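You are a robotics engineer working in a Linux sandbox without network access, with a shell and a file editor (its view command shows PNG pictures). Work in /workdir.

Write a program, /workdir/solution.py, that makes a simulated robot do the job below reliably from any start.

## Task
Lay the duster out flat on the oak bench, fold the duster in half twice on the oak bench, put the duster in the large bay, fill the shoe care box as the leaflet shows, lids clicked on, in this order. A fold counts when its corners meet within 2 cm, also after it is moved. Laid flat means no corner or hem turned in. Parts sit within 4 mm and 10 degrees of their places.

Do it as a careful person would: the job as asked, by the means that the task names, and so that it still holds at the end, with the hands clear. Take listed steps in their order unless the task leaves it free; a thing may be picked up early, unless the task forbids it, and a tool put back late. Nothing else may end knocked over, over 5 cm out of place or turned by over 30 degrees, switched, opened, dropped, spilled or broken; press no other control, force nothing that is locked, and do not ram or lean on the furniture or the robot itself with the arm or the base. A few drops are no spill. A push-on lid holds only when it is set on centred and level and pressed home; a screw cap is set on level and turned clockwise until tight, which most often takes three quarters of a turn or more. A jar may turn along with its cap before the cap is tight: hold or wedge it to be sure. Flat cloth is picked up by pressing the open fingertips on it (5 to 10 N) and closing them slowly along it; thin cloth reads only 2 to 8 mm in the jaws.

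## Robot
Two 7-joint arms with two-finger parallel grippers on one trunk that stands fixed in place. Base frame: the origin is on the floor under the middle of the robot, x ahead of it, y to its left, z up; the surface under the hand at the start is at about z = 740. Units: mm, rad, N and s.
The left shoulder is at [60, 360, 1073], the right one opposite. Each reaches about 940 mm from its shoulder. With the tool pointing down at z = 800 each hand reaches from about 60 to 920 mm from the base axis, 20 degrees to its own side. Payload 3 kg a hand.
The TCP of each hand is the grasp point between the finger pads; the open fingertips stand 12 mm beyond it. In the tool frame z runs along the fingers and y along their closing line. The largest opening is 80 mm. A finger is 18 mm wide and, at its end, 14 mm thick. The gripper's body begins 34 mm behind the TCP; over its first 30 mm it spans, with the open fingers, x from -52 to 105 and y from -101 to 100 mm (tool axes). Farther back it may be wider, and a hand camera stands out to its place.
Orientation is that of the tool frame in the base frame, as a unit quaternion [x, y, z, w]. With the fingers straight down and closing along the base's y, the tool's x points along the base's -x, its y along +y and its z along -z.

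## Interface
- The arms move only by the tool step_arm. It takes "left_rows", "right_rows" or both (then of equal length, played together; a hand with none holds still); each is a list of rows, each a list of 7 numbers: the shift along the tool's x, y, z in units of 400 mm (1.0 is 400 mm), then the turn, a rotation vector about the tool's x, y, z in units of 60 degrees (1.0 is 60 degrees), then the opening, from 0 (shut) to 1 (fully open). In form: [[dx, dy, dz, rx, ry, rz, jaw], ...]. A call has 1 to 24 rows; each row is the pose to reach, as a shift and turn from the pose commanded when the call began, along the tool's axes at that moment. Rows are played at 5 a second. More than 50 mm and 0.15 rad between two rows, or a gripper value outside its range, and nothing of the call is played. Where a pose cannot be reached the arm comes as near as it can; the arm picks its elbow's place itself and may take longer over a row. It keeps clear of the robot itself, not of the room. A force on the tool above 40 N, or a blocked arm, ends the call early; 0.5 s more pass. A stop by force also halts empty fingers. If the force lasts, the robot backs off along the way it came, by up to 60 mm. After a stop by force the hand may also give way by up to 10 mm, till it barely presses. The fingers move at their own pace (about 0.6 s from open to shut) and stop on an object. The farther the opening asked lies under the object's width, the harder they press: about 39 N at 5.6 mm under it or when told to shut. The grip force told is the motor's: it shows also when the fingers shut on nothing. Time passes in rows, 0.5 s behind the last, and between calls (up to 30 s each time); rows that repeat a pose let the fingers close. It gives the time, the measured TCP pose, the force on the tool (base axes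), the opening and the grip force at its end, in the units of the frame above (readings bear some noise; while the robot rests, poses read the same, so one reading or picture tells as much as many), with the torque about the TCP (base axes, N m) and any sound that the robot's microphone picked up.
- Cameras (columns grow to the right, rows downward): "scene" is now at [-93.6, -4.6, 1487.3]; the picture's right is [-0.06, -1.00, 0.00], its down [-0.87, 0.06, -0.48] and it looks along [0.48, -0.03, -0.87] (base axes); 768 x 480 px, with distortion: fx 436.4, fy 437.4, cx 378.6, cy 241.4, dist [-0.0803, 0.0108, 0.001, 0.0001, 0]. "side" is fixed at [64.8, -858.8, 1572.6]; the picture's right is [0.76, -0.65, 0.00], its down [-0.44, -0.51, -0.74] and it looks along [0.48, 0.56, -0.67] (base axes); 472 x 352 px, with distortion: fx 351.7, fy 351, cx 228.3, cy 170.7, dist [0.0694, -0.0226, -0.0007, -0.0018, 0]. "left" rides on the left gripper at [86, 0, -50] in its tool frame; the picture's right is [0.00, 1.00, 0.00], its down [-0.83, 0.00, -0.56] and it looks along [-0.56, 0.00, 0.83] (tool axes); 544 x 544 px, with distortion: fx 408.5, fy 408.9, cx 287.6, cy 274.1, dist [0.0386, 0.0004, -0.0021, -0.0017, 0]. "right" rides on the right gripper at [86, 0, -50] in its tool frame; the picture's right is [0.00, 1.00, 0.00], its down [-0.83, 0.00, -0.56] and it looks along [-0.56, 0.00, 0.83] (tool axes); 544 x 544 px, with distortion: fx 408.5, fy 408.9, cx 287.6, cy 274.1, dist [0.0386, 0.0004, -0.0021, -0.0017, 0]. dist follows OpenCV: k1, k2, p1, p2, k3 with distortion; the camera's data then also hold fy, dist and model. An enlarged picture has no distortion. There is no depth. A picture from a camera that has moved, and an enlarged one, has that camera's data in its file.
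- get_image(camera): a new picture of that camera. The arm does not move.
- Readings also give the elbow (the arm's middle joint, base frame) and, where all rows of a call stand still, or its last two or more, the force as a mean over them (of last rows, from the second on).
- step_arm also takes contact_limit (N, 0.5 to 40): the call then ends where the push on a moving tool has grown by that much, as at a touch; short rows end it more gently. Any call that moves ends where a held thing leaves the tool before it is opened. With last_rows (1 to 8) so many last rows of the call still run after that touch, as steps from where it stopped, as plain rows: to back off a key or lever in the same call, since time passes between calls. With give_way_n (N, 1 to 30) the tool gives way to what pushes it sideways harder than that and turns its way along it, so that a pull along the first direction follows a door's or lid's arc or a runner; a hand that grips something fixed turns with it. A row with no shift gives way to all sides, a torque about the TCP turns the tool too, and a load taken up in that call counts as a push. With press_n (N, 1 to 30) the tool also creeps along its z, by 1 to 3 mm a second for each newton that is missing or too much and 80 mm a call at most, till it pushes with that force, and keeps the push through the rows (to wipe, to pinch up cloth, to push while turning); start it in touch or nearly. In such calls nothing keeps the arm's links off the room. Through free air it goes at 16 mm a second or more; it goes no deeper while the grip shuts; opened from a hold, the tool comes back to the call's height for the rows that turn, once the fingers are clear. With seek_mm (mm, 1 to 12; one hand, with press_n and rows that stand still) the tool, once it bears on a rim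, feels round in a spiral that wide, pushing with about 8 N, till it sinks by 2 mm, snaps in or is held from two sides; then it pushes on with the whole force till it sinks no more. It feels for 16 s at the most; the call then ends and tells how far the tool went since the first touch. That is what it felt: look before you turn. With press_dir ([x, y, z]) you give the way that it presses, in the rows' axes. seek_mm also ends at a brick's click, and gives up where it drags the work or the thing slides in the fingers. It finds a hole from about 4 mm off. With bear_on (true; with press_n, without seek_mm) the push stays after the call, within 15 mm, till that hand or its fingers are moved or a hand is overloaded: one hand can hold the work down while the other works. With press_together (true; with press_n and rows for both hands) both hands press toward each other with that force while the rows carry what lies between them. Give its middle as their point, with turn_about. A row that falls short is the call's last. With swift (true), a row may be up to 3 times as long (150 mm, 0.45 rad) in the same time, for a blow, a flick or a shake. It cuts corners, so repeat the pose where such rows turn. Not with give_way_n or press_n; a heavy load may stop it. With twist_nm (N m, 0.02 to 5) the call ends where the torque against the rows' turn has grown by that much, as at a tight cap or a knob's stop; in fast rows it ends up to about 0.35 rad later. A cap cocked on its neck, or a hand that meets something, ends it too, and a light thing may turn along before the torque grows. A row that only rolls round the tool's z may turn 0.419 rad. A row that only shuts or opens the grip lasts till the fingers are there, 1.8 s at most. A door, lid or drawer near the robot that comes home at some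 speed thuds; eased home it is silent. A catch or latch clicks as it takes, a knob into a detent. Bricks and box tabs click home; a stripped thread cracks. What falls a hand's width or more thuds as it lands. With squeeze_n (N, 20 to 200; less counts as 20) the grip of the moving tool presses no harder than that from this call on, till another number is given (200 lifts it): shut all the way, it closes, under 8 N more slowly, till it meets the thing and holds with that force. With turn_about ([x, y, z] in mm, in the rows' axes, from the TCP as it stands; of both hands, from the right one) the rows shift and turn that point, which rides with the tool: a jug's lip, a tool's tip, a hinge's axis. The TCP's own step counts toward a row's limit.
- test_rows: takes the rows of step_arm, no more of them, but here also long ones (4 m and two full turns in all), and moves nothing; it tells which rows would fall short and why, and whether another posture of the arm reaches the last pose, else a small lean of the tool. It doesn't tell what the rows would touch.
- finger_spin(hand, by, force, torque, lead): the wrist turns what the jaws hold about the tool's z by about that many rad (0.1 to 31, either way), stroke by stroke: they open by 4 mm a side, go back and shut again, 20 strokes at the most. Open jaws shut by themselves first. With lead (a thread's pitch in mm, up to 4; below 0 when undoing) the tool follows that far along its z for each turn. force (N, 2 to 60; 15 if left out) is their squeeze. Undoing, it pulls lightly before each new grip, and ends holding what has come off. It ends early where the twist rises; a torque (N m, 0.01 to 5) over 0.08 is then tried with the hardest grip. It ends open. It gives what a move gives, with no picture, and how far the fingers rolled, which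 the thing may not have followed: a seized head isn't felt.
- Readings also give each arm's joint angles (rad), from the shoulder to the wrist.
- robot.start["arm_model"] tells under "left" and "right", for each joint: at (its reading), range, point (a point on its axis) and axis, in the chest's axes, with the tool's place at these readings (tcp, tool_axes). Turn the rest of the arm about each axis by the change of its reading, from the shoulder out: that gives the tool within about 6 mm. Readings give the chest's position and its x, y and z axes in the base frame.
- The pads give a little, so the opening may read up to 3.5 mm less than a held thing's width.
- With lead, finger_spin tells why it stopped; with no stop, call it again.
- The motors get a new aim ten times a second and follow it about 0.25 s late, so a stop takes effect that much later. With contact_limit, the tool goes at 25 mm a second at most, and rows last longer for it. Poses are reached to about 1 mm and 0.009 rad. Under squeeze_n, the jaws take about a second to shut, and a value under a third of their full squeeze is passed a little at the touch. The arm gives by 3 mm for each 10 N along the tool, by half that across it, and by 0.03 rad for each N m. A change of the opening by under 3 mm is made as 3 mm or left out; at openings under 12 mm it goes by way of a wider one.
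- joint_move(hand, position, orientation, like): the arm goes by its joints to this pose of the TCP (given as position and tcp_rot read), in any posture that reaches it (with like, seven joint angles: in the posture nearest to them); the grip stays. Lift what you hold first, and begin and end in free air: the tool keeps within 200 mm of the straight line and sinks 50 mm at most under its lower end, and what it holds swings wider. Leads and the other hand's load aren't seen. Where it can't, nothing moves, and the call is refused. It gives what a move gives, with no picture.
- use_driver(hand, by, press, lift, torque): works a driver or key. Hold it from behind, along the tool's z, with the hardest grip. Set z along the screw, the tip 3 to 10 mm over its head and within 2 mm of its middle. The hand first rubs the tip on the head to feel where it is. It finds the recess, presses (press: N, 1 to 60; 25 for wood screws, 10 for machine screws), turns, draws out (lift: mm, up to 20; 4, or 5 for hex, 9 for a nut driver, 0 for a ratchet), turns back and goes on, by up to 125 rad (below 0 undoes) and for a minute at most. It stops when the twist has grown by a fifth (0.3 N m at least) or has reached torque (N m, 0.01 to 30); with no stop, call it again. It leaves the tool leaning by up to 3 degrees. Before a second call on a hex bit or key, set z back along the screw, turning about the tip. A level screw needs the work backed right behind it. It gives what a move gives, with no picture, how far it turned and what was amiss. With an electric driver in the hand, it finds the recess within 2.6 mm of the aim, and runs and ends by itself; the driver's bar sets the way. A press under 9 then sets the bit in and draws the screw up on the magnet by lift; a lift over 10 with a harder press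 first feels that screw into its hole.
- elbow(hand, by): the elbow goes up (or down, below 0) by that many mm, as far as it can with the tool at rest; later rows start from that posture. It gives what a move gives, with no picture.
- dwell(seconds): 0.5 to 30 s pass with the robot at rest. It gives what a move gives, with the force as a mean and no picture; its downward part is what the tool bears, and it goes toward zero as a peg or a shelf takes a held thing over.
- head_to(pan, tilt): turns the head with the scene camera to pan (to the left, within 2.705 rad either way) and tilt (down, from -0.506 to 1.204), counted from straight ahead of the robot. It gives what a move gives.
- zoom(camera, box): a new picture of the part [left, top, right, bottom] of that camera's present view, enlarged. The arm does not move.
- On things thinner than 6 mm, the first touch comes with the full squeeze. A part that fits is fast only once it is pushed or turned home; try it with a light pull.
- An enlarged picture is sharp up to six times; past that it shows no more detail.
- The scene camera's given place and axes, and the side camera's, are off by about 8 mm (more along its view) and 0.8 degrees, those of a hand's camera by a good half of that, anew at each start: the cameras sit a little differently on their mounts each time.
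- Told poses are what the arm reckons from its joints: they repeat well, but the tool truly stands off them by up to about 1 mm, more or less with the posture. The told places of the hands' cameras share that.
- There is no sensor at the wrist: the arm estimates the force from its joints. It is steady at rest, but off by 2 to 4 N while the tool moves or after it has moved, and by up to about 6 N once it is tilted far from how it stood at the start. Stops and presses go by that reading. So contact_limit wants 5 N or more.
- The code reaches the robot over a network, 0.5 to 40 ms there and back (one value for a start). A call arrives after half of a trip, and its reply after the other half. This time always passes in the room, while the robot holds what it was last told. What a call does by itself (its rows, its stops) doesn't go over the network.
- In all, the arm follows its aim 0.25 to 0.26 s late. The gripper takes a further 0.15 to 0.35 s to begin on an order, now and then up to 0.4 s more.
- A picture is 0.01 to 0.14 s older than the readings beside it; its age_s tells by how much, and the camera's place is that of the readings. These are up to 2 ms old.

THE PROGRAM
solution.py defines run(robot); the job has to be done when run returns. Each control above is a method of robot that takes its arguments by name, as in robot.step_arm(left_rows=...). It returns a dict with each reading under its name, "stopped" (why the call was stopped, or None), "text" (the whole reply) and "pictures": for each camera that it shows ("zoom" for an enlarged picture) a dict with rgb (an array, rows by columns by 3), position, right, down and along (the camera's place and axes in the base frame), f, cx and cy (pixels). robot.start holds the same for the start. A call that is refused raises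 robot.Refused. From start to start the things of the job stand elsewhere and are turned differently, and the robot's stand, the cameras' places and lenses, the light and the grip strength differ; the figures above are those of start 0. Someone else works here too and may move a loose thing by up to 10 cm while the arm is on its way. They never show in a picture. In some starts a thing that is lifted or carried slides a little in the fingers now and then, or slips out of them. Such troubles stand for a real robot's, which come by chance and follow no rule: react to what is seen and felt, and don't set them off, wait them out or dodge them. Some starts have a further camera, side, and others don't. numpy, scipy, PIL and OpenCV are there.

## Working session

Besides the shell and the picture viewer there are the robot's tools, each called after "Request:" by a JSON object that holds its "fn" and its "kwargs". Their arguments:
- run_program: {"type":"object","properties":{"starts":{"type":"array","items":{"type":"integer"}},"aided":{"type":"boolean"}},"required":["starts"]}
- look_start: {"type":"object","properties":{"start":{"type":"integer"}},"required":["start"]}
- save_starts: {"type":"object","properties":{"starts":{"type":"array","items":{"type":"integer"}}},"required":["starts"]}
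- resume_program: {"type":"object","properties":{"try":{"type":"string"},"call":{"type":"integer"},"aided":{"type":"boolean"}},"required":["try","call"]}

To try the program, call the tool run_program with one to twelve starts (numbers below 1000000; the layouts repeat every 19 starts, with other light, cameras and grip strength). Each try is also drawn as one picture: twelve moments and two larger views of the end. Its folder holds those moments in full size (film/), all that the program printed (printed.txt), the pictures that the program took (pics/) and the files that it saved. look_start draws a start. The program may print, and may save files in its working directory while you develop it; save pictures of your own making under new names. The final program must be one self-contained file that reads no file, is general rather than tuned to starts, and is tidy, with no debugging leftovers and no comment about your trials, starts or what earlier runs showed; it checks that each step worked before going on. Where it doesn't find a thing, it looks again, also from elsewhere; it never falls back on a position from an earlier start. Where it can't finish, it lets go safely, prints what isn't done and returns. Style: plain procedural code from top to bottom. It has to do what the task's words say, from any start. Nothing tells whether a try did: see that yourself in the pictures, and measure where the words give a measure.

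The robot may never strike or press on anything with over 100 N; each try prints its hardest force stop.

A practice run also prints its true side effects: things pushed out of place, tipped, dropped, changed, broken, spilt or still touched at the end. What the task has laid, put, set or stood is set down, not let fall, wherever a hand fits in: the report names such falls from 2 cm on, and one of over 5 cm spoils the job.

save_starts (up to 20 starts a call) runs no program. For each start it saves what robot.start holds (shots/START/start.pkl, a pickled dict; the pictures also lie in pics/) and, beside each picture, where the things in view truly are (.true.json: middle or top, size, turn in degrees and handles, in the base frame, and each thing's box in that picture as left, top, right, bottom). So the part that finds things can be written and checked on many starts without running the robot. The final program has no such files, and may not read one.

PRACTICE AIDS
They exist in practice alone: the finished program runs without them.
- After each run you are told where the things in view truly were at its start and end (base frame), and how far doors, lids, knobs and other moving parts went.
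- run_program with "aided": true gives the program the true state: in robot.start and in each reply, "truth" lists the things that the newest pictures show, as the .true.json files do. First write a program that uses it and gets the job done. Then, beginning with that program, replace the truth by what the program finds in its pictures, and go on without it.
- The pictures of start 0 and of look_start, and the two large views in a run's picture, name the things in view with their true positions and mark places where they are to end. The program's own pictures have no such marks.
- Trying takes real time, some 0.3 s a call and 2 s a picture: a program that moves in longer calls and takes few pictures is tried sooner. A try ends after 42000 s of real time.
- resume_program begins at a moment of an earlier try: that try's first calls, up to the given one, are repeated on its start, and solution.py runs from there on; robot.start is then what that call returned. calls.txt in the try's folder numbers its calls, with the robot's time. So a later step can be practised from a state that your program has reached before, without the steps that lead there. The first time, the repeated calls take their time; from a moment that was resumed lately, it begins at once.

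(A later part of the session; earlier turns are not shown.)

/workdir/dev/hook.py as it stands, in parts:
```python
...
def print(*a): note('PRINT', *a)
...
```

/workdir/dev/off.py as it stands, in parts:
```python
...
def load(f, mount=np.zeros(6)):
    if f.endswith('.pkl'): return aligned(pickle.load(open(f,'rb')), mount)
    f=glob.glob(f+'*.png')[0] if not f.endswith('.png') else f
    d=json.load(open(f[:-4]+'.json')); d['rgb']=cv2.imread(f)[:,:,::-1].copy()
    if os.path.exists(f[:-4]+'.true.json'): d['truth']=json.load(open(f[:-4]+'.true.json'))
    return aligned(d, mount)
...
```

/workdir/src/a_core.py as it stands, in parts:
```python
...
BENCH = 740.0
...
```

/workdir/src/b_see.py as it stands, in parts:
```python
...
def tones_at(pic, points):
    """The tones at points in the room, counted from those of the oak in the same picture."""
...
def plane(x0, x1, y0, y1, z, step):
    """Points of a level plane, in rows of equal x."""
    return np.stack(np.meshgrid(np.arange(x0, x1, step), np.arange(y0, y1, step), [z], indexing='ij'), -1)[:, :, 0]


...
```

```bash
cd /workdir; sed -n '/F arc left/,/FOLD1/p' runs/066_start442/log.txt | cut -c1-260; echo; sed -n '/F arc left/,/FOLD1/p' runs/066_start443/log.txt | cut -c1-260; sed -n 68,90p runs/066_start442/calls.txt | cut -c1-200; for d in runs/065_start* ; do echo $d; grep -E ' F |FOLD1' $d/log.txt | head -9 | cut -c1-110; done
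```

```text
69|97 F arc left top [0,11,8] bottom [32,9,4]
70|97 F arc right top [0,-10,26] bottom [29,-8,1]
75|103 pin right 755.6 6.9
80|111 pin left 755.8 6.4
86|119 FOLD1 L[-2,-8,14] R[-4,-9,1][741,741] [[143,300,158,297],7,0]

70|104 F arc left top [0,12,8] bottom [34,9,1]
71|104 F arc right top [0,-9,25] bottom [28,-11,1]
76|111 pin right 755.4 7.8
81|120 pin left 755.6 5.8
87|126 FOLD1 L[-7,3,12] R[0,-2,1][741,741] [[147,294,153,297],8,-1]
68 96.6 s step_arm
69 96.7 s get_image
70 96.7 s get_image
71 98.3 s step_arm
72 99.4 s step_arm
73 101.0 s step_arm
74 101.9 s step_arm
75 103.2 s step_arm
76 104.4 s step_arm
77 105.7 s step_arm
78 108.2 s step_arm
79 109.9 s step_arm
80 111.2 s step_arm
81 113.0 s step_arm
82 114.3 s step_arm
83 118.6 s step_arm
84 118.6 s get_image
85 118.8 s zoom
86 119.0 s zoom
87 125.1 s step_arm
88 126.2 s step_arm
89 127.7 s step_arm
90 131.7 s step_arm
runs/065_start418
70|99 F arc left top [0,8,9] bottom [48,14,1]
71|99 F arc right top [0,-11,24] bottom [21,-18,1]
74|101 F open left top [0,8,8] bottom [47,17,1]
75|101 F open right top [16,-7,18] bottom [19,-16,1]
81|108 F wiped left top [39,9,19] bottom [53,12,1]
88|116 F wiped right top [19,-10,4] bottom [20,-17,1]
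93|121 FOLD1 L[-11,-3,16] R[-2,7,5][741,741] [[150,295,144,295],6,-7]
103|139 FOLD1 L[-4,11,16] R[6,2,5][741,741] [[298,146,302,151],6,0]
runs/065_start419
70|103 F arc left top [-1,12,8] bottom [40,7,1]
71|103 F arc right top [0,-12,19] bottom [37,-16,1]
74|106 F open left top [16,13,19] bottom [40,7,1]
75|106 F open right top [37,-9,3] bottom [37,-16,1]
81|112 F wiped left top [31,13,3] bottom [40,7,1]
88|120 F wiped right top [44,-12,2] bottom [38,-16,1]
95|129 FOLD1 L[-14,6,12] R[4,4,0][741,741] [[147,295,146,295],8,0]
105|146 FOLD1 L[5,14,12] R[4,-4,0][741,741] [[296,144,302,149],9,0]
114|158 FOLD1 L[5,14,13] R[4,-4,0][741,741] [[293,146,304,148],8,-1]
runs/065_start420
69|100 F arc left top [0,10,9] bottom [39,6,1]
70|100 F arc right top [0,-12,24] bottom [30,-16,1]
73|103 F open left top [0,10,8] bottom [40,6,1]
74|103 F open right top [19,-10,29] bottom [31,-14,1]
80|110 F wiped left top [33,9,5] bottom [40,7,1]
87|118 F wiped right top [30,-16,3] bottom [32,-14,1]
92|123 FOLD1 L[-12,2,12] R[-1,0,2][741,741] [[148,296,148,298],7,-5]
101|140 FOLD1 L[2,13,12] R[0,2,2][741,741] [[296,147,305,150],8,0]
runs/065_start421
69|99 F arc left top [0,11,10] bottom [41,5,1]
70|99 F arc right top [0,-13,23] bottom [30,-17,1]
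73|102 F open left top [18,10,17] bottom [41,5,1]
74|102 F open right top [32,-13,2] bottom [31,-17,1]
80|108 F wiped left top [30,11,5] bottom [41,5,1]
87|116 F wiped right top [35,-12,2] bottom [32,-17,1]
92|122 FOLD1 L[-15,6,12] R[3,4,0][741,741] [[146,299,148,295],8,-1]
101|139 FOLD1 L[6,16,12] R[4,-2,0][741,741] [[297,147,303,148],9,-1]
runs/065_start422
69|101 F arc left top [0,11,10] bottom [39,6,1]
70|101 F arc right top [1,-11,26] bottom [32,-13,1]
73|104 F open left top [0,12,8] bottom [39,7,1]
74|104 F open right top [19,-5,29] bottom [33,-11,1]
80|111 F wiped left top [32,12,4] bottom [39,7,1]
87|119 F wiped right top [31,-12,3] bottom [34,-12,1]
92|124 FOLD1 L[-14,6,13] R[-4,0,3][741,741] [[147,296,147,295],4,-1]
101|141 FOLD1 L[4,14,13] R[0,3,3][741,741] [[295,146,301,150],8,0]
runs/065_start423
69|102 F arc left top [0,12,9] bottom [37,7,1]
70|102 F arc right top [1,-9,26] bottom [29,-12,1]
73|105 F open left top [14,13,19] bottom [37,8,1]
74|105 F open right top [31,-8,3] bottom [31,-9,1]
80|111 F wiped left top [32,14,4] bottom [38,8,1]
87|119 F wiped right top [34,-9,2] bottom [32,-10,1]
92|124 FOLD1 L[-12,6,13] R[2,1,1][741,741] [[147,294,148,297],7,-1]
101|141 FOLD1 L[4,11,13] R[1,-1,1][741,741] [[293,147,302,149],10,0]
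runs/065_start424
70|99 F arc left top [1,11,9] bottom [40,7,1]
71|99 F arc right top [0,-13,20] bottom [41,-10,1]
74|101 F open left top [1,11,7] bottom [40,7,1]
75|101 F open right top [17,-12,28] bottom [41,-10,1]
81|108 F wiped left top [32,13,5] bottom [40,9,1]
88|116 F wiped right top [37,-12,3] bottom [42,-10,1]
93|122 FOLD1 L[-14,5,12] R[-6,-3,3][741,741] [[147,293,146,300],5,1]
103|141 FOLD1 L[4,13,13] R[-2,5,3][741,741] [[296,147,302,150],7,0]
runs/065_start425
69|103 F arc left top [0,11,9] bottom [41,6,1]
70|103 F arc right top [0,-11,23] bottom [28,-19,1]
73|106 F open left top [18,11,16] bottom [41,6,1]
74|106 F open right top [27,-15,4] bottom [29,-17,1]
80|112 F wiped left top [29,10,4] bottom [41,5,1]
87|122 F wiped right top [29,-16,3] bottom [28,-17,1]
92|127 FOLD1 L[-17,3,12] R[0,2,2][741,741] [[149,294,147,296],4,-3]
101|144 FOLD1 L[3,17,12] R[1,1,2][741,741] [[293,147,304,149],7,0]
runs/065_start427
133|197 F arc left top [36,-275,1] bottom [2,-280,8]
134|197 F arc right top [50,276,5] bottom [-3,276,9]
137|200 F open left top [34,-274,1] bottom [10,-267,23]
138|200 F open right top [53,276,5] bottom [-2,276,8]
144|207 F wiped left top [36,-273,1] bottom [20,-269,19]
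151|215 F wiped right top [54,278,4] bottom [46,274,18]
156|220 FOLD1 L[4,-5,-14] R[8,3,-14][755,758] [[156,289,145,297],8,-3]
166|239 FOLD1 L[-4,-5,-14] R[4,-8,-14][755,758] [[295,145,296,149],6,0]
runs/065_start429
runs/065_start430
70|106 F arc left top [0,9,8] bottom [36,8,3]
71|106 F arc right top [0,-9,24] bottom [31,-9,1]
74|108 F open left top [0,9,7] bottom [36,8,3]
75|108 F open right top [20,-2,31] bottom [33,-5,1]
84|122 F wiped left top [32,10,5] bottom [36,9,1]
91|132 F wiped right top [32,-9,2] bottom [34,-6,1]
97|142 FOLD1 L[-9,1,11] R[-2,-3,1][742,741] [[146,296,152,300],5,0]
107|160 FOLD1 L[0,8,11] R[-3,2,1][742,741] [[295,147,301,151],8,0]
116|172 FOLD1 L[1,8,11] R[-3,2,1][742,741] [[293,148,301,151],7,0]
runs/065_start433
68|107 F arc left top [0,12,8] bottom [39,10,1]
69|107 F arc right top [0,-14,22] bottom [27,-12,1]
72|110 F open left top [15,11,18] bottom [39,10,1]
73|110 F open right top [17,-14,7] bottom [28,-12,1]
```

```bash
cd /workdir; for d in runs/06[345]_start* ; do if grep -q 'bay SPREAD' $d/log.txt; then echo $d; sed -n '/ hang /,$p' $d/log.txt | grep -E 'SPREAD|crest|pinched|spine' | cut -c1-130 | cut -d' ' -f2- | tail -5; fi; done | head -200
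```

```text
runs/063_start380
spine [0.20,3.0,0.00] -356.2
pinched [[right,[507.9,-246.8,760.0],1.9]]
bay SPREAD 16/16[[-9,0,-2],[-11,-4,4],[2,6,2]] z751 [-81.4,-80.4] [104.6,94.5]
bay SPREAD 16/16[[-9,0,-2],[-11,-4,4],[2,6,2]] z751 [-80.3,-80.6] [104.2,94.5]
bay SPREAD 16/16[[-9,0,-2],[-11,-4,4],[2,6,2]] z751 [-75.1,-79.9] [75.4,92.7]
runs/063_start382
spine [0.09,0.74,0.00] 0.83
pinched [[right,[635.5,-102.2,763.3],3.1]]
bay SPREAD 10/10[[-9,-3,-2],[-7,-6,1],[-7,-6,-2]] z751 [-78.3,-103.1] [107.1,76.1]
bay SPREAD 10/10[[-9,-3,-2],[-7,-6,1],[-7,-6,-2]] z751 [-77.8,-102.3] [106.7,95.6]
bay SPREAD 10/10[[-9,-3,-2],[-7,-6,1],[-7,-6,-2]] z751 [-75.1,-81.8] [79.3,75.2]
runs/063_start383
spine [0.50,1.8,0.00] -0.40
pinched [[right,[608.6,-199.9,760.0],3.3]]
bay SPREAD 6/5[[1,-2,-2],[2,0,2],[3,2,1]] z751 [-72.8,-104.0] [106.8,97.4]
bay SPREAD 6/5[[1,-2,-2],[2,0,2],[3,2,1]] z751 [-76.1,-102.2] [107.3,97.2]
bay SPREAD 6/5[[1,-2,-2],[2,0,2],[3,2,1]] z751 [-67.0,-80.9] [86.2,72.5]
runs/063_start384
SPREAD 12/10[[-3,2,-1],[7,1,5],[6,3,1]] z742 [[157,148,158,149],5,182]
SPREAD 12/10[[-5,2,-1],[5,2,5],[5,3,1]] z742 [[149,148,149,147],9,83]
spine [0.20,1.7,0.00] 0.76
pinched [[right,[552.2,-183.3,760.0],3.2]]
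bay SPREAD 7/4[[-1,3,-1],[2,2,5],[2,3,2]] z750 [-74.8,-81.4] [94.6,71.3]
runs/063_start385
spine [-0.09,-0.70,0.00] 1.1
pinched [[right,[562.3,-150.1,759.9],1.9]]
bay SPREAD 43/43[[2,0,-4],[0,-8,-4],[29,24,-4]] z753 [-82.4,-76.8] [105.6,96.8]
bay SPREAD 43/43[[2,0,-4],[0,-8,-4],[29,24,-4]] z753 [-82.7,-90.3] [105.2,96.9]
bay SPREAD 43/43[[2,0,-4],[0,-8,-4],[29,24,-4]] z753 [-77.0,-77.3] [83.0,96.3]
runs/063_start386
SPREAD 13/12[[-5,0,-1],[4,2,5],[5,7,2]] z742 [[154,150,156,148],4,183]
SPREAD 13/13[[-5,0,-1],[3,3,5],[5,8,2]] z742 [[147,151,149,143],8,67]
spine [-0.23,-0.56,0.00] 0.95
pinched [[right,[536.7,-167.3,763.0],2.9]]
bay SPREAD 6/6[[0,1,-1],[2,1,5],[2,6,2]] z750 [-78.1,-77.8] [78.4,87.1]
runs/063_start387
spine [-0.63,-1.2,0.00] 1.9
pinched [[right,[532.0,-176.8,759.8],1.9]]
bay SPREAD 21/21[[-15,-5,0],[-16,-8,1],[2,4,4]] z749 [-74.1,-78.7] [104.9,100.1]
bay SPREAD 21/21[[-15,-5,0],[-16,-8,1],[2,4,4]] z749 [-73.8,-99.9] [104.4,99.6]
bay SPREAD 21/21[[-15,-5,0],[-16,-8,1],[2,4,4]] z749 [-70.6,-91.6] [79.0,85.7]
runs/063_start389
spine [0.35,0.97,0.00] 1.7
pinched [[right,[601.9,-115.5,760.4],2.0]]
bay SPREAD 21/21[[-13,-6,0],[-14,-6,2],[2,6,3]] z749 [-75.9,-79.8] [105.5,100.7]
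bay SPREAD 21/21[[-13,-6,0],[-14,-6,2],[2,6,3]] z749 [-78.4,-79.9] [105.0,100.3]
bay SPREAD 21/21[[-13,-6,0],[-14,-6,2],[2,6,3]] z749 [-71.6,-81.2] [78.9,81.3]
runs/063_start391
spine [0.04,0.10,0.00] -0.37
pinched [[right,[538.8,-205.3,761.6],3.2]]
bay SPREAD 6/4[[0,-1,-2],[-2,1,2],[1,3,2]] z751 [-77.0,-84.4] [104.8,98.6]
bay SPREAD 6/4[[0,-1,-2],[-2,1,2],[1,3,2]] z751 [-76.6,-100.6] [104.8,97.9]
bay SPREAD 6/4[[0,-1,-2],[-2,1,2],[1,3,2]] z751 [-74.6,-78.7] [81.3,86.4]
runs/063_start392
SPREAD 20/19[[-15,-6,-1],[-6,-2,2],[1,5,2]] z742 [[151,149,164,147],7,181]
SPREAD 20/20[[-15,-6,-1],[-7,-1,2],[1,5,2]] z742 [[148,160,155,140],9,64]
spine [0.39,0.81,0.00] 1.5
pinched [[right,[517.6,-305.8,763.3],3.5]]
bay SPREAD 9/8[[-6,-1,-3],[-4,-1,1],[1,3,2]] z752 [-79.8,-81.7] [78.7,86.6]
runs/063_start395
spine [0.42,1.0,0.00] 1.3
pinched [[right,[663.2,-102.6,758.9],2.1]]
bay SPREAD 26/26[[1,2,-1],[-2,-3,-1],[15,16,2]] z750 [-79.4,-99.9] [107.3,100.4]
bay SPREAD 26/26[[1,2,-1],[-2,-3,-1],[15,16,2]] z750 [-79.2,-99.7] [107.0,100.4]
bay SPREAD 26/26[[1,2,-1],[-2,-3,-1],[15,16,2]] z750 [-82.9,-75.9] [79.9,85.8]
runs/064_start399
SPREAD 13/13[[-5,-1,-1],[1,3,3],[4,8,2]] z742 [[152,148,158,149],5,183]
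SPREAD 13/13[[-5,0,-1],[0,4,3],[4,9,2]] z742 [[148,158,153,144],8,83]
spine [0.12,0.99,0.00] 0.82
pinched [[right,[501.4,-247.3,763.5],2.8]]
bay SPREAD 9/8[[-2,0,-2],[1,3,2],[3,7,2]] z751 [-78.8,-81.1] [92.9,75.2]
runs/064_start400
spine [-0.77,5.6,0.00] -355.0
pinched [[right,[524.0,-339.1,759.9],3.1]]
bay SPREAD 24/23[[-8,-6,0],[-21,2,9],[-17,15,6]] z749 [-75.5,-114.7] [91.5,89.2]
bay SPREAD 24/23[[-8,-6,0],[-21,2,9],[-17,15,6]] z749 [-74.6,-113.1] [94.6,89.3]
bay SPREAD 24/23[[-8,-6,0],[-21,2,9],[-17,15,6]] z749 [-69.9,-89.7] [86.1,87.9]
runs/064_start402
spine [0.17,0.55,0.00] 2.4
pinched [[right,[608.6,-200.1,759.2],2.1]]
bay SPREAD 24/24[[-14,-8,-2],[-18,-16,-1],[-1,-6,1]] z751 [-76.9,-103.4] [107.6,97.3]
bay SPREAD 24/24[[-14,-8,-2],[-18,-16,-1],[-1,-6,1]] z751 [-79.4,-102.7] [107.4,97.0]
bay SPREAD 24/24[[-14,-8,-2],[-18,-16,-1],[-1,-6,1]] z751 [-72.9,-80.6] [78.8,81.8]
runs/064_start404
spine [0.08,0.50,0.00] 5.4
pinched [[right,[552.9,-148.4,760.5],1.9]]
bay SPREAD 27/26[[-22,-9,-1],[-21,-9,2],[0,4,2]] z750 [-72.6,-103.3] [121.7,97.0]
bay SPREAD 27/26[[-22,-9,-1],[-21,-9,2],[0,4,2]] z750 [-72.5,-102.7] [106.3,96.6]
bay SPREAD 27/26[[-22,-9,-1],[-21,-9,2],[0,4,2]] z750 [-68.3,-77.7] [83.0,90.9]
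runs/064_start405
SPREAD 16/15[[-9,-1,-2],[-2,4,2],[0,11,2]] z743 [[151,153,159,145],6,178]
SPREAD 16/16[[-9,-2,-2],[-2,4,3],[0,11,1]] z743 [[140,154,155,154],9,68]
spine [-0.29,-0.72,0.00] 1.6
pinched [[right,[543.4,-170.9,759.8],2.0]]
bay SPREAD 16/16[[-10,-1,-1],[-9,0,2],[1,10,2]] z750 [-81.3,-78.2] [91.2,84.3]
runs/064_start406
SPREAD 17/17[[-16,-6,-1],[-10,-11,1],[-11,-10,-1]] z742 [[151,151,166,147],10,180]
SPREAD 17/17[[-16,-7,-1],[-10,-11,1],[-11,-10,-1]] z742 [[145,149,153,145],9,63]
spine [0.24,0.47,0.00] -0.21
pinched [[right,[539.2,-174.2,762.0],2.8]]
bay SPREAD 13/12[[-3,-3,-4],[-6,-10,-2],[-7,-10,-4]] z753 [-81.6,-82.1] [89.8,82.3]
runs/064_start408
spine [0.02,0.06,0.00] 2.2
pinched [[right,[612.1,-117.2,759.8],1.9]]
bay SPREAD 18/18[[-14,-5,-1],[-14,-8,6],[-1,4,2]] z750 [-82.3,-81.7] [104.7,100.8]
bay SPREAD 18/18[[-14,-5,-1],[-14,-8,6],[-1,4,2]] z750 [-81.5,-81.4] [104.8,100.8]
bay SPREAD 18/18[[-14,-5,-1],[-14,-8,6],[-1,4,2]] z750 [-72.9,-82.5] [77.0,79.2]
runs/064_start410
spine [0.03,0.06,0.00] 1.2
pinched [[right,[535.5,-204.2,762.9],3.0]]
bay SPREAD 5/4[[-2,0,-2],[0,0,3],[1,2,2]] z751 [-72.9,-91.9] [106.3,98.3]
bay SPREAD 5/4[[-2,0,-2],[0,0,3],[1,2,2]] z751 [-73.5,-100.4] [105.4,97.5]
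bay SPREAD 5/4[[-2,0,-2],[0,0,3],[1,2,2]] z751 [-79.9,-77.5] [77.8,71.4]
runs/064_start411
spine [1.8,4.0,0.00] 2.3
pinched [[right,[528.4,-302.8,760.4],3.6]]
bay SPREAD 33/33[[-6,-1,-2],[-16,-19,3],[4,7,4]] z751 [-79.8,-100.7] [105.1,96.2]
bay SPREAD 33/33[[-6,-1,-2],[-16,-19,3],[4,7,4]] z751 [-78.7,-101.3] [104.7,95.9]
bay SPREAD 33/33[[-6,-1,-2],[-16,-19,3],[4,7,4]] z751 [-77.9,-84.5] [85.2,76.1]
runs/064_start414
SPREAD 13/13[[-11,-6,-4],[-2,-6,0],[-4,-5,-2]] z745 [[153,147,162,146],6,182]
SPREAD 12/11[[-10,-6,-4],[-2,-6,1],[-4,-4,-2]] z745 [[147,150,147,145],8,68]
spine [-0.07,-0.16,0.00] -1.5
pinched [[right,[660.8,-102.7,762.2],3.0]]
bay SPREAD 7/4[[-3,-1,-4],[-1,-4,2],[-2,-3,-1]] z753 [-80.2,-79.2] [88.8,73.5]
runs/065_start418
spine [0.03,4.8,0.00] -355.4
pinched [[right,[512.8,-246.9,760.1],2.0]]
bay SPREAD 31/31[[-9,13,0],[-19,-16,3],[1,-6,0]] z749 [-81.5,-108.9] [105.7,107.8]
bay SPREAD 31/31[[-9,13,0],[-19,-16,3],[1,-6,0]] z749 [-81.3,-108.7] [104.8,108.1]
bay SPREAD 31/31[[-9,13,0],[-19,-16,3],[1,-6,0]] z749 [-89.5,-103.9] [79.7,92.7]
runs/065_start419
SPREAD 32/32[[-7,14,0],[-3,-18,0],[7,-11,0]] z741 [[166,145,168,147],11,184]
SPREAD 33/33[[-6,14,0],[-2,-19,0],[7,-10,0]] z741 [[156,159,162,150],8,99]
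spine [-0.93,5.7,0.00] -358.6
pinched [[right,[526.5,-342.4,760.1],3.0]]
bay SPREAD 24/24[[0,9,-2],[-4,-15,0],[2,-9,-2]] z751 [-74.6,-105.9] [94.4,78.9]
runs/065_start420
SPREAD 14/14[[-11,-1,0],[-2,-2,5],[3,2,1]] z741 [[157,148,163,149],5,182]
SPREAD 13/13[[-10,-1,0],[-2,-2,5],[2,2,1]] z741 [[147,151,154,147],8,82]
spine [-0.08,-0.51,0.00] 1.0
pinched [[right,[634.5,-103.1,762.4],3.2]]
bay SPREAD 7/5[[-4,2,-1],[-1,-2,4],[1,0,2]] z750 [-77.3,-81.0] [78.1,83.5]
runs/065_start421
spine [0.50,1.7,0.00] 0.28
pinched [[right,[608.9,-198.7,759.1],2.1]]
bay SPREAD 18/18[[-1,5,0],[-8,-9,0],[8,-1,2]] z749 [-79.5,-103.3] [107.3,96.5]
bay SPREAD 18/18[[-1,5,0],[-8,-9,0],[8,-1,2]] z749 [-79.6,-103.5] [106.5,95.8]
bay SPREAD 18/18[[-1,5,0],[-8,-9,0],[8,-1,2]] z749 [-75.2,-73.1] [82.2,83.1]
runs/065_start422
spine [0.29,3.0,0.00] 5.6
pinched [[right,[555.0,-180.5,761.2],2.8]]
bay SPREAD 17/17[[2,9,-1],[-6,-6,1],[-2,-5,-1]] z750 [-80.6,-102.9] [106.3,96.0]
bay SPREAD 17/17[[2,9,-1],[-6,-6,1],[-2,-5,-1]] z750 [-80.7,-102.9] [106.5,95.4]
bay SPREAD 17/17[[2,9,-1],[-6,-6,1],[-2,-5,-1]] z750 [-80.2,-76.8] [73.6,95.6]
runs/065_start423
SPREAD 14/14[[-6,-1,-1],[-4,0,2],[5,7,2]] z742 [[156,146,159,150],4,183]
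SPREAD 14/13[[-5,-1,-1],[-4,1,2],[5,7,2]] z742 [[148,156,152,145],8,82]
spine [0.07,0.48,0.00] 2.2
pinched [[right,[555.7,-148.8,763.2],2.9]]
bay SPREAD 7/7[[-2,1,-2],[-4,1,2],[2,6,2]] z751 [-79.1,-82.9] [79.2,71.4]
runs/065_start424
spine [0.11,0.30,0.00] -0.46
pinched [[right,[548.3,-167.6,759.3],3.6]]
bay SPREAD 16/16[[1,13,0],[-2,-3,2],[0,-2,0]] z749 [-80.6,-100.0] [104.8,84.2]
bay SPREAD 16/16[[1,13,0],[-2,-3,2],[0,-2,0]] z749 [-79.9,-99.4] [104.0,99.4]
bay SPREAD 16/16[[1,13,0],[-2,-3,2],[0,-2,0]] z749 [-74.9,-78.1] [75.8,73.3]
runs/065_start425
spine [-0.05,-0.10,0.00] 2.1
pinched [[right,[539.4,-176.3,760.0],2.0]]
bay SPREAD 21/20[[-10,13,0],[-16,-5,6],[1,5,2]] z749 [-78.5,-101.6] [105.0,100.4]
bay SPREAD 21/20[[-10,13,0],[-16,-5,6],[1,5,2]] z749 [-78.3,-101.1] [104.7,99.9]
bay SPREAD 21/20[[-10,13,0],[-16,-5,6],[1,5,2]] z749 [-72.8,-77.6] [79.1,84.3]
runs/065_start427
SPREAD 24/14[[10,3,-21],[5,-3,-22],[0,-6,-22]] z763 [[140,158,156,152],8,71]
spine [-0.24,-0.70,0.00] 3.8
pinched [[right,[608.9,-114.2,758.8],2.2]]
bay SPREAD 23/14[[14,1,-19],[10,-4,-20],[5,-8,-21]] z770 [-79.1,-76.8] [105.6,101.4]
bay SPREAD 23/14[[14,1,-19],[10,-4,-20],[5,-8,-21]] z770 [-79.5,-76.5] [91.7,90.4]
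runs/065_start430
spine [0.04,0.10,0.00] 4.3
pinched [[right,[528.6,-309.1,760.2],1.8]]
bay SPREAD 25/25[[-15,-5,0],[-19,-8,4],[1,7,3]] z749 [-79.0,-101.7] [106.8,98.2]
bay SPREAD 25/25[[-15,-5,0],[-19,-8,4],[1,7,3]] z749 [-78.8,-100.9] [106.1,97.7]
bay SPREAD 25/25[[-15,-5,0],[-19,-8,4],[1,7,3]] z749 [-75.1,-81.7] [77.5,83.0]
```

```bash
cd /workdir; ls runs/065_start419 | head -20; diff <(sed -n '/^def stroke_out/,/^def slide_duster/p' runs/065_start419/solution.py) <(sed -n '/^def stroke_out/,/^def slide_duster/p' runs/066_start437/solution.py); diff <(sed -n '/^def fold_forward/,/^def slide_duster/p' runs/064_start399/solution.py) <(sed -n '/^def fold_forward/,/^def slide_duster/p' runs/066_start437/solution.py); for d in runs/06[3456]_start*; do echo -n "${d: -3} "; grep FOLD1 $d/log.txt | cut -d' ' -f3- | sed 's/\[74.,74.\]//' | head -2 | tr '\n' ' '; echo; done
```

```text
calls.txt
film
film.png
log.txt
my_029s.pkl
my_032l.pkl
my_038s.pkl
my_041r.pkl
my_058s.pkl
my_060l.pkl
my_061r.pkl
my_067l.pkl
my_068r.pkl
my_070l.pkl
my_071r.pkl
my_074l.pkl
my_075r.pkl
my_081l.pkl
my_088r.pkl
my_095s.pkl
4c4
<     pin = p + 116 * unit(inward) - 55 * ahead
---
>     pin = p + 152 * unit(inward) - 55 * ahead
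12d11
<     stay([hand], 2 if has_cloth(hand) else 1, 36)
14d12
<     note_fold('wiped', hand, p)
37c35
<         ends = {hand: middle + (SIDE[hand] * half + 1) * across - 34 * unit(bearing(across) - 90) for hand in HANDS}
---
>         ends = {hand: middle + (SIDE[hand] * half - 1) * across - 28 * unit(bearing(across) - 90) for hand in HANDS}
54,56c52,53
<     stay(HANDS if variant() % 2 else ['right'], 2, 36)
<     go({hand: [(grips[hand] + (28 if variant() % 2 else 0.1) * ahead - UP, None, None)] for hand in HANDS}, step=10)
<     note_fold('open', 'left', grips['left']); note_fold('open', 'right', grips['right'])
---
>     stay(HANDS, 2, 36)
>     go({hand: [(grips[hand] + 28 * ahead - UP, None, None)] for hand in HANDS}, step=10)
20c20
<         ends = {hand: middle + (SIDE[hand] * half + 1) * across - 25 * unit(bearing(across) - 90) for hand in HANDS}
---
>         ends = {hand: middle + (SIDE[hand] * half - 1) * across - 28 * unit(bearing(across) - 90) for hand in HANDS}
35c35,36
<     # The fingers have left ridges in the hem, which they stroke out toward the corners and press flat.
---
>     grips = {hand: position(hand) for hand in HANDS}
>     note_fold('arc', 'left', grips['left']); note_fold('arc', 'right', grips['right'])
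37,38c38,40
<     go({hand: [(position(hand) + 45 * ahead - 3 * unit(inward[hand]) - 2 * UP, None, None)] for hand in HANDS}, step=10)
<     stay(HANDS, 5, press_n=7)
---
>     go({hand: [(grips[hand] + 28 * ahead - UP, None, None)] for hand in HANDS}, step=10)
>     stroke_out('left', 'right', grips['left'], way)
>     stroke_out('right', 'left', grips['right'], way)
380 L[-7,4,12] R[4,1,1] [[142,295,154,298],7,-3] L[4,8,12] R[0,-4,1] [[295,146,301,148],6,0] 
381 
382 L[-7,0,12] R[-1,-2,1] [[145,295,153,297],3,-4] L[-1,6,12] R[-2,2,1] [[293,144,303,150],6,1] 
383 L[-6,6,13] R[3,0,0] [[147,295,157,297],9,2] L[6,6,13] R[0,-3,1] [[295,146,302,150],11,0] 
384 L[-8,2,12] R[0,-1,2] [[146,296,150,298],9,-6] L[1,9,12] R[-2,0,2] [[294,145,301,149],6,0] 
385 L[-4,6,11] R[11,5,0] [[140,296,149,299],7,1] L[5,4,11] R[3,-10,0] [[298,146,303,147],8,0] 
386 L[-7,3,12] R[6,-2,1] [[147,295,152,297],4,-3] L[3,7,12] R[-2,-4,3] [[292,146,301,151],7,0] 
387 L[-2,-6,13] R[1,-8,0] [[144,300,155,297],7,-1] L[-7,1,13] R[-9,-1,0] [[296,145,296,150],3,0] 
389 L[0,-7,15] R[0,-9,0] [[144,299,158,294],7,-3] L[-8,-1,15] R[-9,-1,0] [[299,144,296,149],4,2] 
391 L[-7,4,12] R[3,0,0] [[146,294,154,300],8,-1] L[3,7,12] R[0,-3,0] [[294,144,304,152],8,0] 
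392 L[-6,1,12] R[-1,-1,2] [[146,293,147,297],4,1] L[1,6,12] R[-1,1,2] [[292,146,302,150],7,0] 
395 L[-4,4,12] R[14,5,0] [[137,293,152,298],7,2] L[4,5,12] R[5,-15,0] [[295,146,301,146],9,0] 
399 L[-8,6,13] R[5,-1,0] [[145,292,153,297],8,-1] L[5,8,13] R[-1,-5,0] [[293,144,302,149],10,0] 
400 L[-4,1,9] R[5,-2,3][750,741] [[138,293,160,299],6,-1] L[1,3,9] R[-2,-5,3][750,741] [[290,154,302,145],11,18] 
401 
402 L[-2,-4,13] R[1,-6,1] [[144,299,158,297],13,-3] L[-4,1,13] R[-6,-1,1] [[297,146,303,149],8,0] 
403 
404 L[-3,-6,13] R[1,-8,0] [[143,297,155,297],6,-1] L[-6,3,13] R[-9,-1,0] [[298,144,298,150],5,2] 
405 L[-6,3,12] R[4,-1,0] [[147,289,153,298],8,3] L[2,6,12] R[-1,-4,0] [[291,146,301,148],6,0] 
406 L[-6,-4,12] R[3,1,0] [[147,293,153,297],8,-1] L[-4,6,12] R[0,-3,1] [[293,146,301,147],4,-1] 
408 L[-6,1,13] R[3,-4,0] [[145,293,156,298],10,-5] L[1,7,13] R[-4,-4,0] [[292,144,305,149],9,0] 
410 L[-7,2,12] R[3,-3,0] [[144,294,149,293],4,-3] L[1,7,12] R[-2,-2,1] [[292,146,298,150],7,0] 
411 L[-7,3,12] R[6,2,0] [[145,296,152,297],8,0] L[3,7,12] R[2,-5,0] [[296,148,304,148],7,0] 
414 L[-12,1,16] R[1,-3,2] [[146,288,153,297],7,0] L[0,12,17] R[-3,0,1] [[294,146,302,148],10,0] 
418 L[-11,-3,16] R[-2,7,5] [[150,295,144,295],6,-7] L[-4,11,16] R[6,2,5] [[298,146,302,151],6,0] 
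419 L[-14,6,12] R[4,4,0] [[147,295,146,295],8,0] L[5,14,12] R[4,-4,0] [[296,144,302,149],9,0] 
420 L[-12,2,12] R[-1,0,2] [[148,296,148,298],7,-5] L[2,13,12] R[0,2,2] [[296,147,305,150],8,0] 
421 L[-15,6,12] R[3,4,0] [[146,299,148,295],8,-1] L[6,16,12] R[4,-2,0] [[297,147,303,148],9,-1] 
422 L[-14,6,13] R[-4,0,3] [[147,296,147,295],4,-1] L[4,14,13] R[0,3,3] [[295,146,301,150],8,0] 
423 L[-12,6,13] R[2,1,1] [[147,294,148,297],7,-1] L[4,11,13] R[1,-1,1] [[293,147,302,149],10,0] 
424 L[-14,5,12] R[-6,-3,3] [[147,293,146,300],5,1] L[4,13,13] R[-2,5,3] [[296,147,302,150],7,0] 
425 L[-17,3,12] R[0,2,2] [[149,294,147,296],4,-3] L[3,17,12] R[1,1,2] [[293,147,304,149],7,0] 
427 L[4,-5,-14] R[8,3,-14][755,758] [[156,289,145,297],8,-3] L[-4,-5,-14] R[4,-8,-14][755,758] [[295,145,296,149],6,0] 
429 
430 L[-9,1,11] R[-2,-3,1] [[146,296,152,300],5,0] L[0,8,11] R[-3,2,1] [[295,147,301,151],8,0] 
433 
437 L[-9,1,12] R[-7,-5,4] [[147,295,147,297],4,-3] L[2,10,12] R[-6,7,4] [[292,147,303,151],8,0] 
438 L[-6,1,12] R[1,-4,1] [[145,296,155,294],7,-3] L[0,7,12] R[-4,-2,1] [[292,147,302,149],10,0] 
439 L[-7,3,16] R[2,-2,1] [[148,293,155,296],14,1] L[3,6,16] R[-3,-1,1] [[292,144,307,149],15,0] 
440 
441 L[4,9,-16] R[3,7,-13][757,758] [[143,299,145,299],7,-2] L[9,-4,-16] R[8,-2,-13][757,758] [[299,149,294,149],7,1] 
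442 L[-2,-8,14] R[-4,-9,1] [[143,300,158,297],7,0] L[-9,2,14] R[-10,4,1] [[300,144,296,151],5,1] 
443 L[-7,3,12] R[0,-2,1] [[147,294,153,297],8,-1] L[3,7,12] R[-2,-1,1] [[294,146,299,150],6,1] 
444 L[-7,-2,9] R[-6,-6,3] [[146,292,152,294],5,-1] L[-2,6,9] R[-6,6,4] [[292,145,300,150],5,0] 
446 L[-9,-3,10] R[-10,-7,5] [[148,294,146,295],4,-2] L[-2,8,10] R[-8,11,5] [[292,145,300,149],6,0] 
448 
449 L[-7,1,12] R[-4,-6,3] [[146,296,152,298],4,-4] L[0,6,12] R[-6,4,3] [[295,148,301,149],8,0] 
452 L[-9,4,13] R[-6,-2,4] [[146,297,152,297],4,-2] L[3,9,13] R[-3,6,4] [[295,147,309,149],11,0] 
```

```bash
cd /workdir; cat dev/off.py; cat runs/066_start440/log.txt | cut -c1-200 | head -30; ls runs/066_start440/pics | head -80 | tr '\n' ' '; ls runs/066_start448/pics | tr '\n' ' '; tail -5 runs/066_start448/log.txt | cut -c1-200
```

```text
import os, sys, glob, pickle, json, re, time
os.chdir('/workdir')
for _f in sorted(glob.glob('src/[a-e]_*.py')): exec(open(_f).read())
sys.path.insert(0,'dev'); from mont import mont
np.set_printoptions(precision=2, suppress=True, linewidth=200)
def note(*a, **k): pass
def load(f, mount=np.zeros(6)):
    if f.endswith('.pkl'): return aligned(pickle.load(open(f,'rb')), mount)
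    f=glob.glob(f+'*.png')[0] if not f.endswith('.png') else f
    d=json.load(open(f[:-4]+'.json')); d['rgb']=cv2.imread(f)[:,:,::-1].copy()
    if os.path.exists(f[:-4]+'.true.json'): d['truth']=json.load(open(f[:-4]+'.true.json'))
    return aligned(d, mount)
def things(p,n): 
    t=p['truth']; t=t['things'] if isinstance(t,dict) else t
    return [x for x in t if x['name']==n]
def draw(pic, items, crop=None, k=2):
    im=cv2.resize(pic['rgb'][:,:,::-1],None,fx=k,fy=k,interpolation=cv2.INTER_CUBIC); al=[]
    for model,pose in items:
        uv=(project(pic,placed(model[:,:3],pose))+.5)*k-.5; al.append(uv)
        for u,v in uv: cv2.circle(im,(int(round(u*8)),int(round(v*8))),9,(0,255,0),-1,cv2.LINE_AA,3)
    if crop:
        al=np.vstack(al); c=(al.min(0)+al.max(0))/2; s=int((al.max(0)-al.min(0)).max()+crop)
        im=cv2.getRectSubPix(im,(s,s),tuple(map(float,c)))
    return im
def radial(pic, pose, rs, blur=0.8):
    return np.array([np.sqrt(edge_strength(pic, ring(r,0,n=120), pose, blur)[0]).mean() for r in rs])
def peaks(xs, v): return [(round(float(xs[i]),2), round(float(v[i]),2)) for i in range(1,len(v)-1) if v[i]>v[i-1] and v[i]>=v[i+1] and v[i]>0.15]
NAME={'tin':'polish tin','lid':'polish lid','brush':'shining brush','dauber':'polish dauber'}
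0|0 clock 70854.1
5|3 spot tin [72,69,68]
5|3 spot lid [77,76,76]
5|3 box [603.2,-355.7,740.0,-15.0] 0.57
23|21 mount [-1.5,1.1,6.0] [1.2,-3.6,2.0] 32 err 17.6
23|21 mount [-1.4,0.81,6.1] [0.60,-4.3,3.1] 31 err 10.2
23|21 mount [-1.4,0.86,6.2] [0.74,-4.1,2.9] 31 err 10.1
23|21 mount [0.38,3.4,9.7] [3.2,3.9,4.7] 25 err 22.5
23|21 mount [-0.33,2.8,9.7] [2.3,6.1,2.3] 25 err 10.7
23|21 mount [-0.39,2.8,9.9] [2.4,6.2,2.2] 25 err 10.5
25|35 untwisted left [-0.02,-0.27,-0.02,2.3,-0.01,1.1,-0.04]
25|35 mount [-0.13,-10.7,-8.8] [2.7,1.9,-0.22] 11 err 1.9
26|35 survey the leaflet is not in sight
31|38 spot tin [73,71,70]
31|38 spot lid [75,75,75]
31|38 box [604.1,-355.7,740.0,-14.9] 0.56
49|56 mount [-1.7,1.4,6.1] [1.6,-3.0,0.69] 32 err 22.0
49|56 mount [-1.9,1.2,5.6] [0.88,-2.6,0.53] 31 err 12.5
49|56 mount [-1.9,1.2,5.8] [1.1,-2.6,0.54] 31 err 11.8
49|56 mount [0.83,2.7,9.4] [1.9,2.9,5.1] 25 err 23.2
49|56 mount [-0.03,2.7,9.2] [1.6,4.9,3.4] 25 err 15.0
49|56 mount [-0.06,2.6,9.2] [1.5,5.0,3.5] 25 err 14.9
51|69 untwisted left [-0.01,-0.27,-0.03,2.3,-0.01,1.1,-0.04]
52|71 untwisted right [-0.03,-0.27,-0.01,2.3,-0.00,1.1,-0.04]
52|71 mount [0.89,-5.3,-9.0] [5.5,1.5,-0.39] 11 err 1.9
53|71 survey the leaflet is not in sight
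58|74 spot tin [73,70,69]
58|74 spot lid [76,76,76]
58|74 box [602.1,-355.4,740.0,-14.9] 0.56
76|89 mount [-2.9,1.6,7.2] [2.7,0.36,-1.8] 31 err 18.6
000_left.json 000_left.png 000_right.json 000_right.png 000_scene.json 000_scene.png 000_side.json 000_side.png 003_scene.json 003_scene.png 004_zoom.json 004_zoom.png 005_zoom.json 005_zoom.png 008_left.json 008_left.png 009_right.json 009_right.png 011_left.json 011_left.png 012_right.json 012_right.png 014_left.json 014_left.png 015_right.json 015_right.png 018_left.json 018_left.png 019_right.json 019_right.png 021_left.json 021_left.png 022_right.json 022_right.png 024_left.json 024_left.png 025_right.json 025_right.png 029_scene.json 029_scene.png 032_scene.json 032_scene.png 033_zoom.json 033_zoom.png 034_zoom.json 034_zoom.png 037_left.json 037_left.png 038_right.json 038_right.png 040_left.json 040_left.png 041_right.json 041_right.png 043_left.json 043_left.png 044_right.json 044_right.png 047_left.json 047_left.png 048_right.json 048_right.png 050_left.json 050_left.png 051_right.json 051_right.png 053_left.json 053_left.png 054_right.json 054_right.png 059_scene.json 059_scene.png 062_scene.json 062_scene.png 063_zoom.json 063_zoom.png 064_zoom.json 064_zoom.png 066_left.json 066_left.png 000_left.json 000_left.png 000_right.json 000_right.png 000_scene.json 000_scene.png 000_side.json 000_side.png 003_scene.json 003_scene.png 004_zoom.json 004_zoom.png 005_zoom.json 005_zoom.png 008_left.json 008_left.png 009_right.json 009_right.png 011_left.json 011_left.png 012_right.json 012_right.png 014_left.json 014_left.png 015_right.json 015_right.png 018_left.json 018_left.png 019_right.json 019_right.png 021_left.json 021_left.png 022_right.json 022_right.png 024_left.json 024_left.png 025_right.json 025_right.png 030_scene.json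 030_scene.png 031_zoom.json 031_zoom.png 032_zoom.json 032_zoom.png 037_left.json 037_left.png 044_zoom.json 044_zoom.png 048_right.json 048_right.png 066_scene.json 066_scene.png 41|59 corner tip [0.12,105.3,55.8,154.1] [2.1,105.7] [437.2,-192.3,744.1] true-est [c3[1,1,-3]]
44|63 pinched [[right,[439.2,-173.4,753.9],2.4]]
47|70 span 259.1
56|86 PRINT Stopped the leaflet is not in sight
56|86 END real 588.0
```

```bash
cd /workdir; python3 - <<'E'
exec(open('dev/off.py').read())
a=cv2.imread('runs/066_start440/pics/029_scene.png'); b=cv2.imread('runs/066_start448/pics/066_scene.png')
cv2.imwrite('tmp/m.png', np.hstack([a,b]))
for f in ('runs/066_start440/pics/029_scene','runs/066_start448/pics/066_scene','runs/066_start448/pics/030_scene'):
    p=load(f); pts=plane(660,860,-200,100,BENCH,20)
    t=tones_at(p,pts); print(f,p['oak']); print(np.median(t,axis=1))
E
ls runs/*/pics/003_scene.png | wc -l
```

```text
runs/066_start440/pics/029_scene [5.15 0.23 0.2 ]
[[ 0.1   0.04  0.07]
 [ 0.05  0.05  0.08]
 [-0.12  0.09  0.14]
 [-0.07  0.08  0.12]
 [-0.3   0.1   0.13]
 [ 0.03 -0.06 -0.09]
 [ 0.21 -0.06 -0.11]
 [-0.01 -0.03 -0.09]
 [-0.4   0.15  0.12]
 [-0.39  0.06  0.05]]
runs/066_start448/pics/066_scene [5.14 0.17 0.21]
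[[-0.44  0.12  0.15]
 [ 0.01 -0.05 -0.08]
 [ 0.23 -0.08 -0.11]
 [ 0.07 -0.04 -0.1 ]
 [ 0.01 -0.02 -0.06]
 [-0.05 -0.02 -0.04]
 [-0.16  0.02 -0.  ]
 [ 0.14 -0.07 -0.1 ]
 [ 0.2  -0.07 -0.11]
 [ 0.21 -0.07 -0.11]]
runs/066_start448/pics/030_scene [5.14 0.17 0.22]
[[-0.42  0.11  0.14]
 [ 0.01 -0.06 -0.09]
 [ 0.22 -0.09 -0.13]
 [ 0.07 -0.07 -0.1 ]
 [-0.01 -0.03 -0.08]
 [-0.04 -0.04 -0.05]
 [-0.15  0.   -0.03]
 [ 0.14 -0.08 -0.11]
 [ 0.2  -0.08 -0.12]
 [ 0.2  -0.08 -0.12]]
238
```

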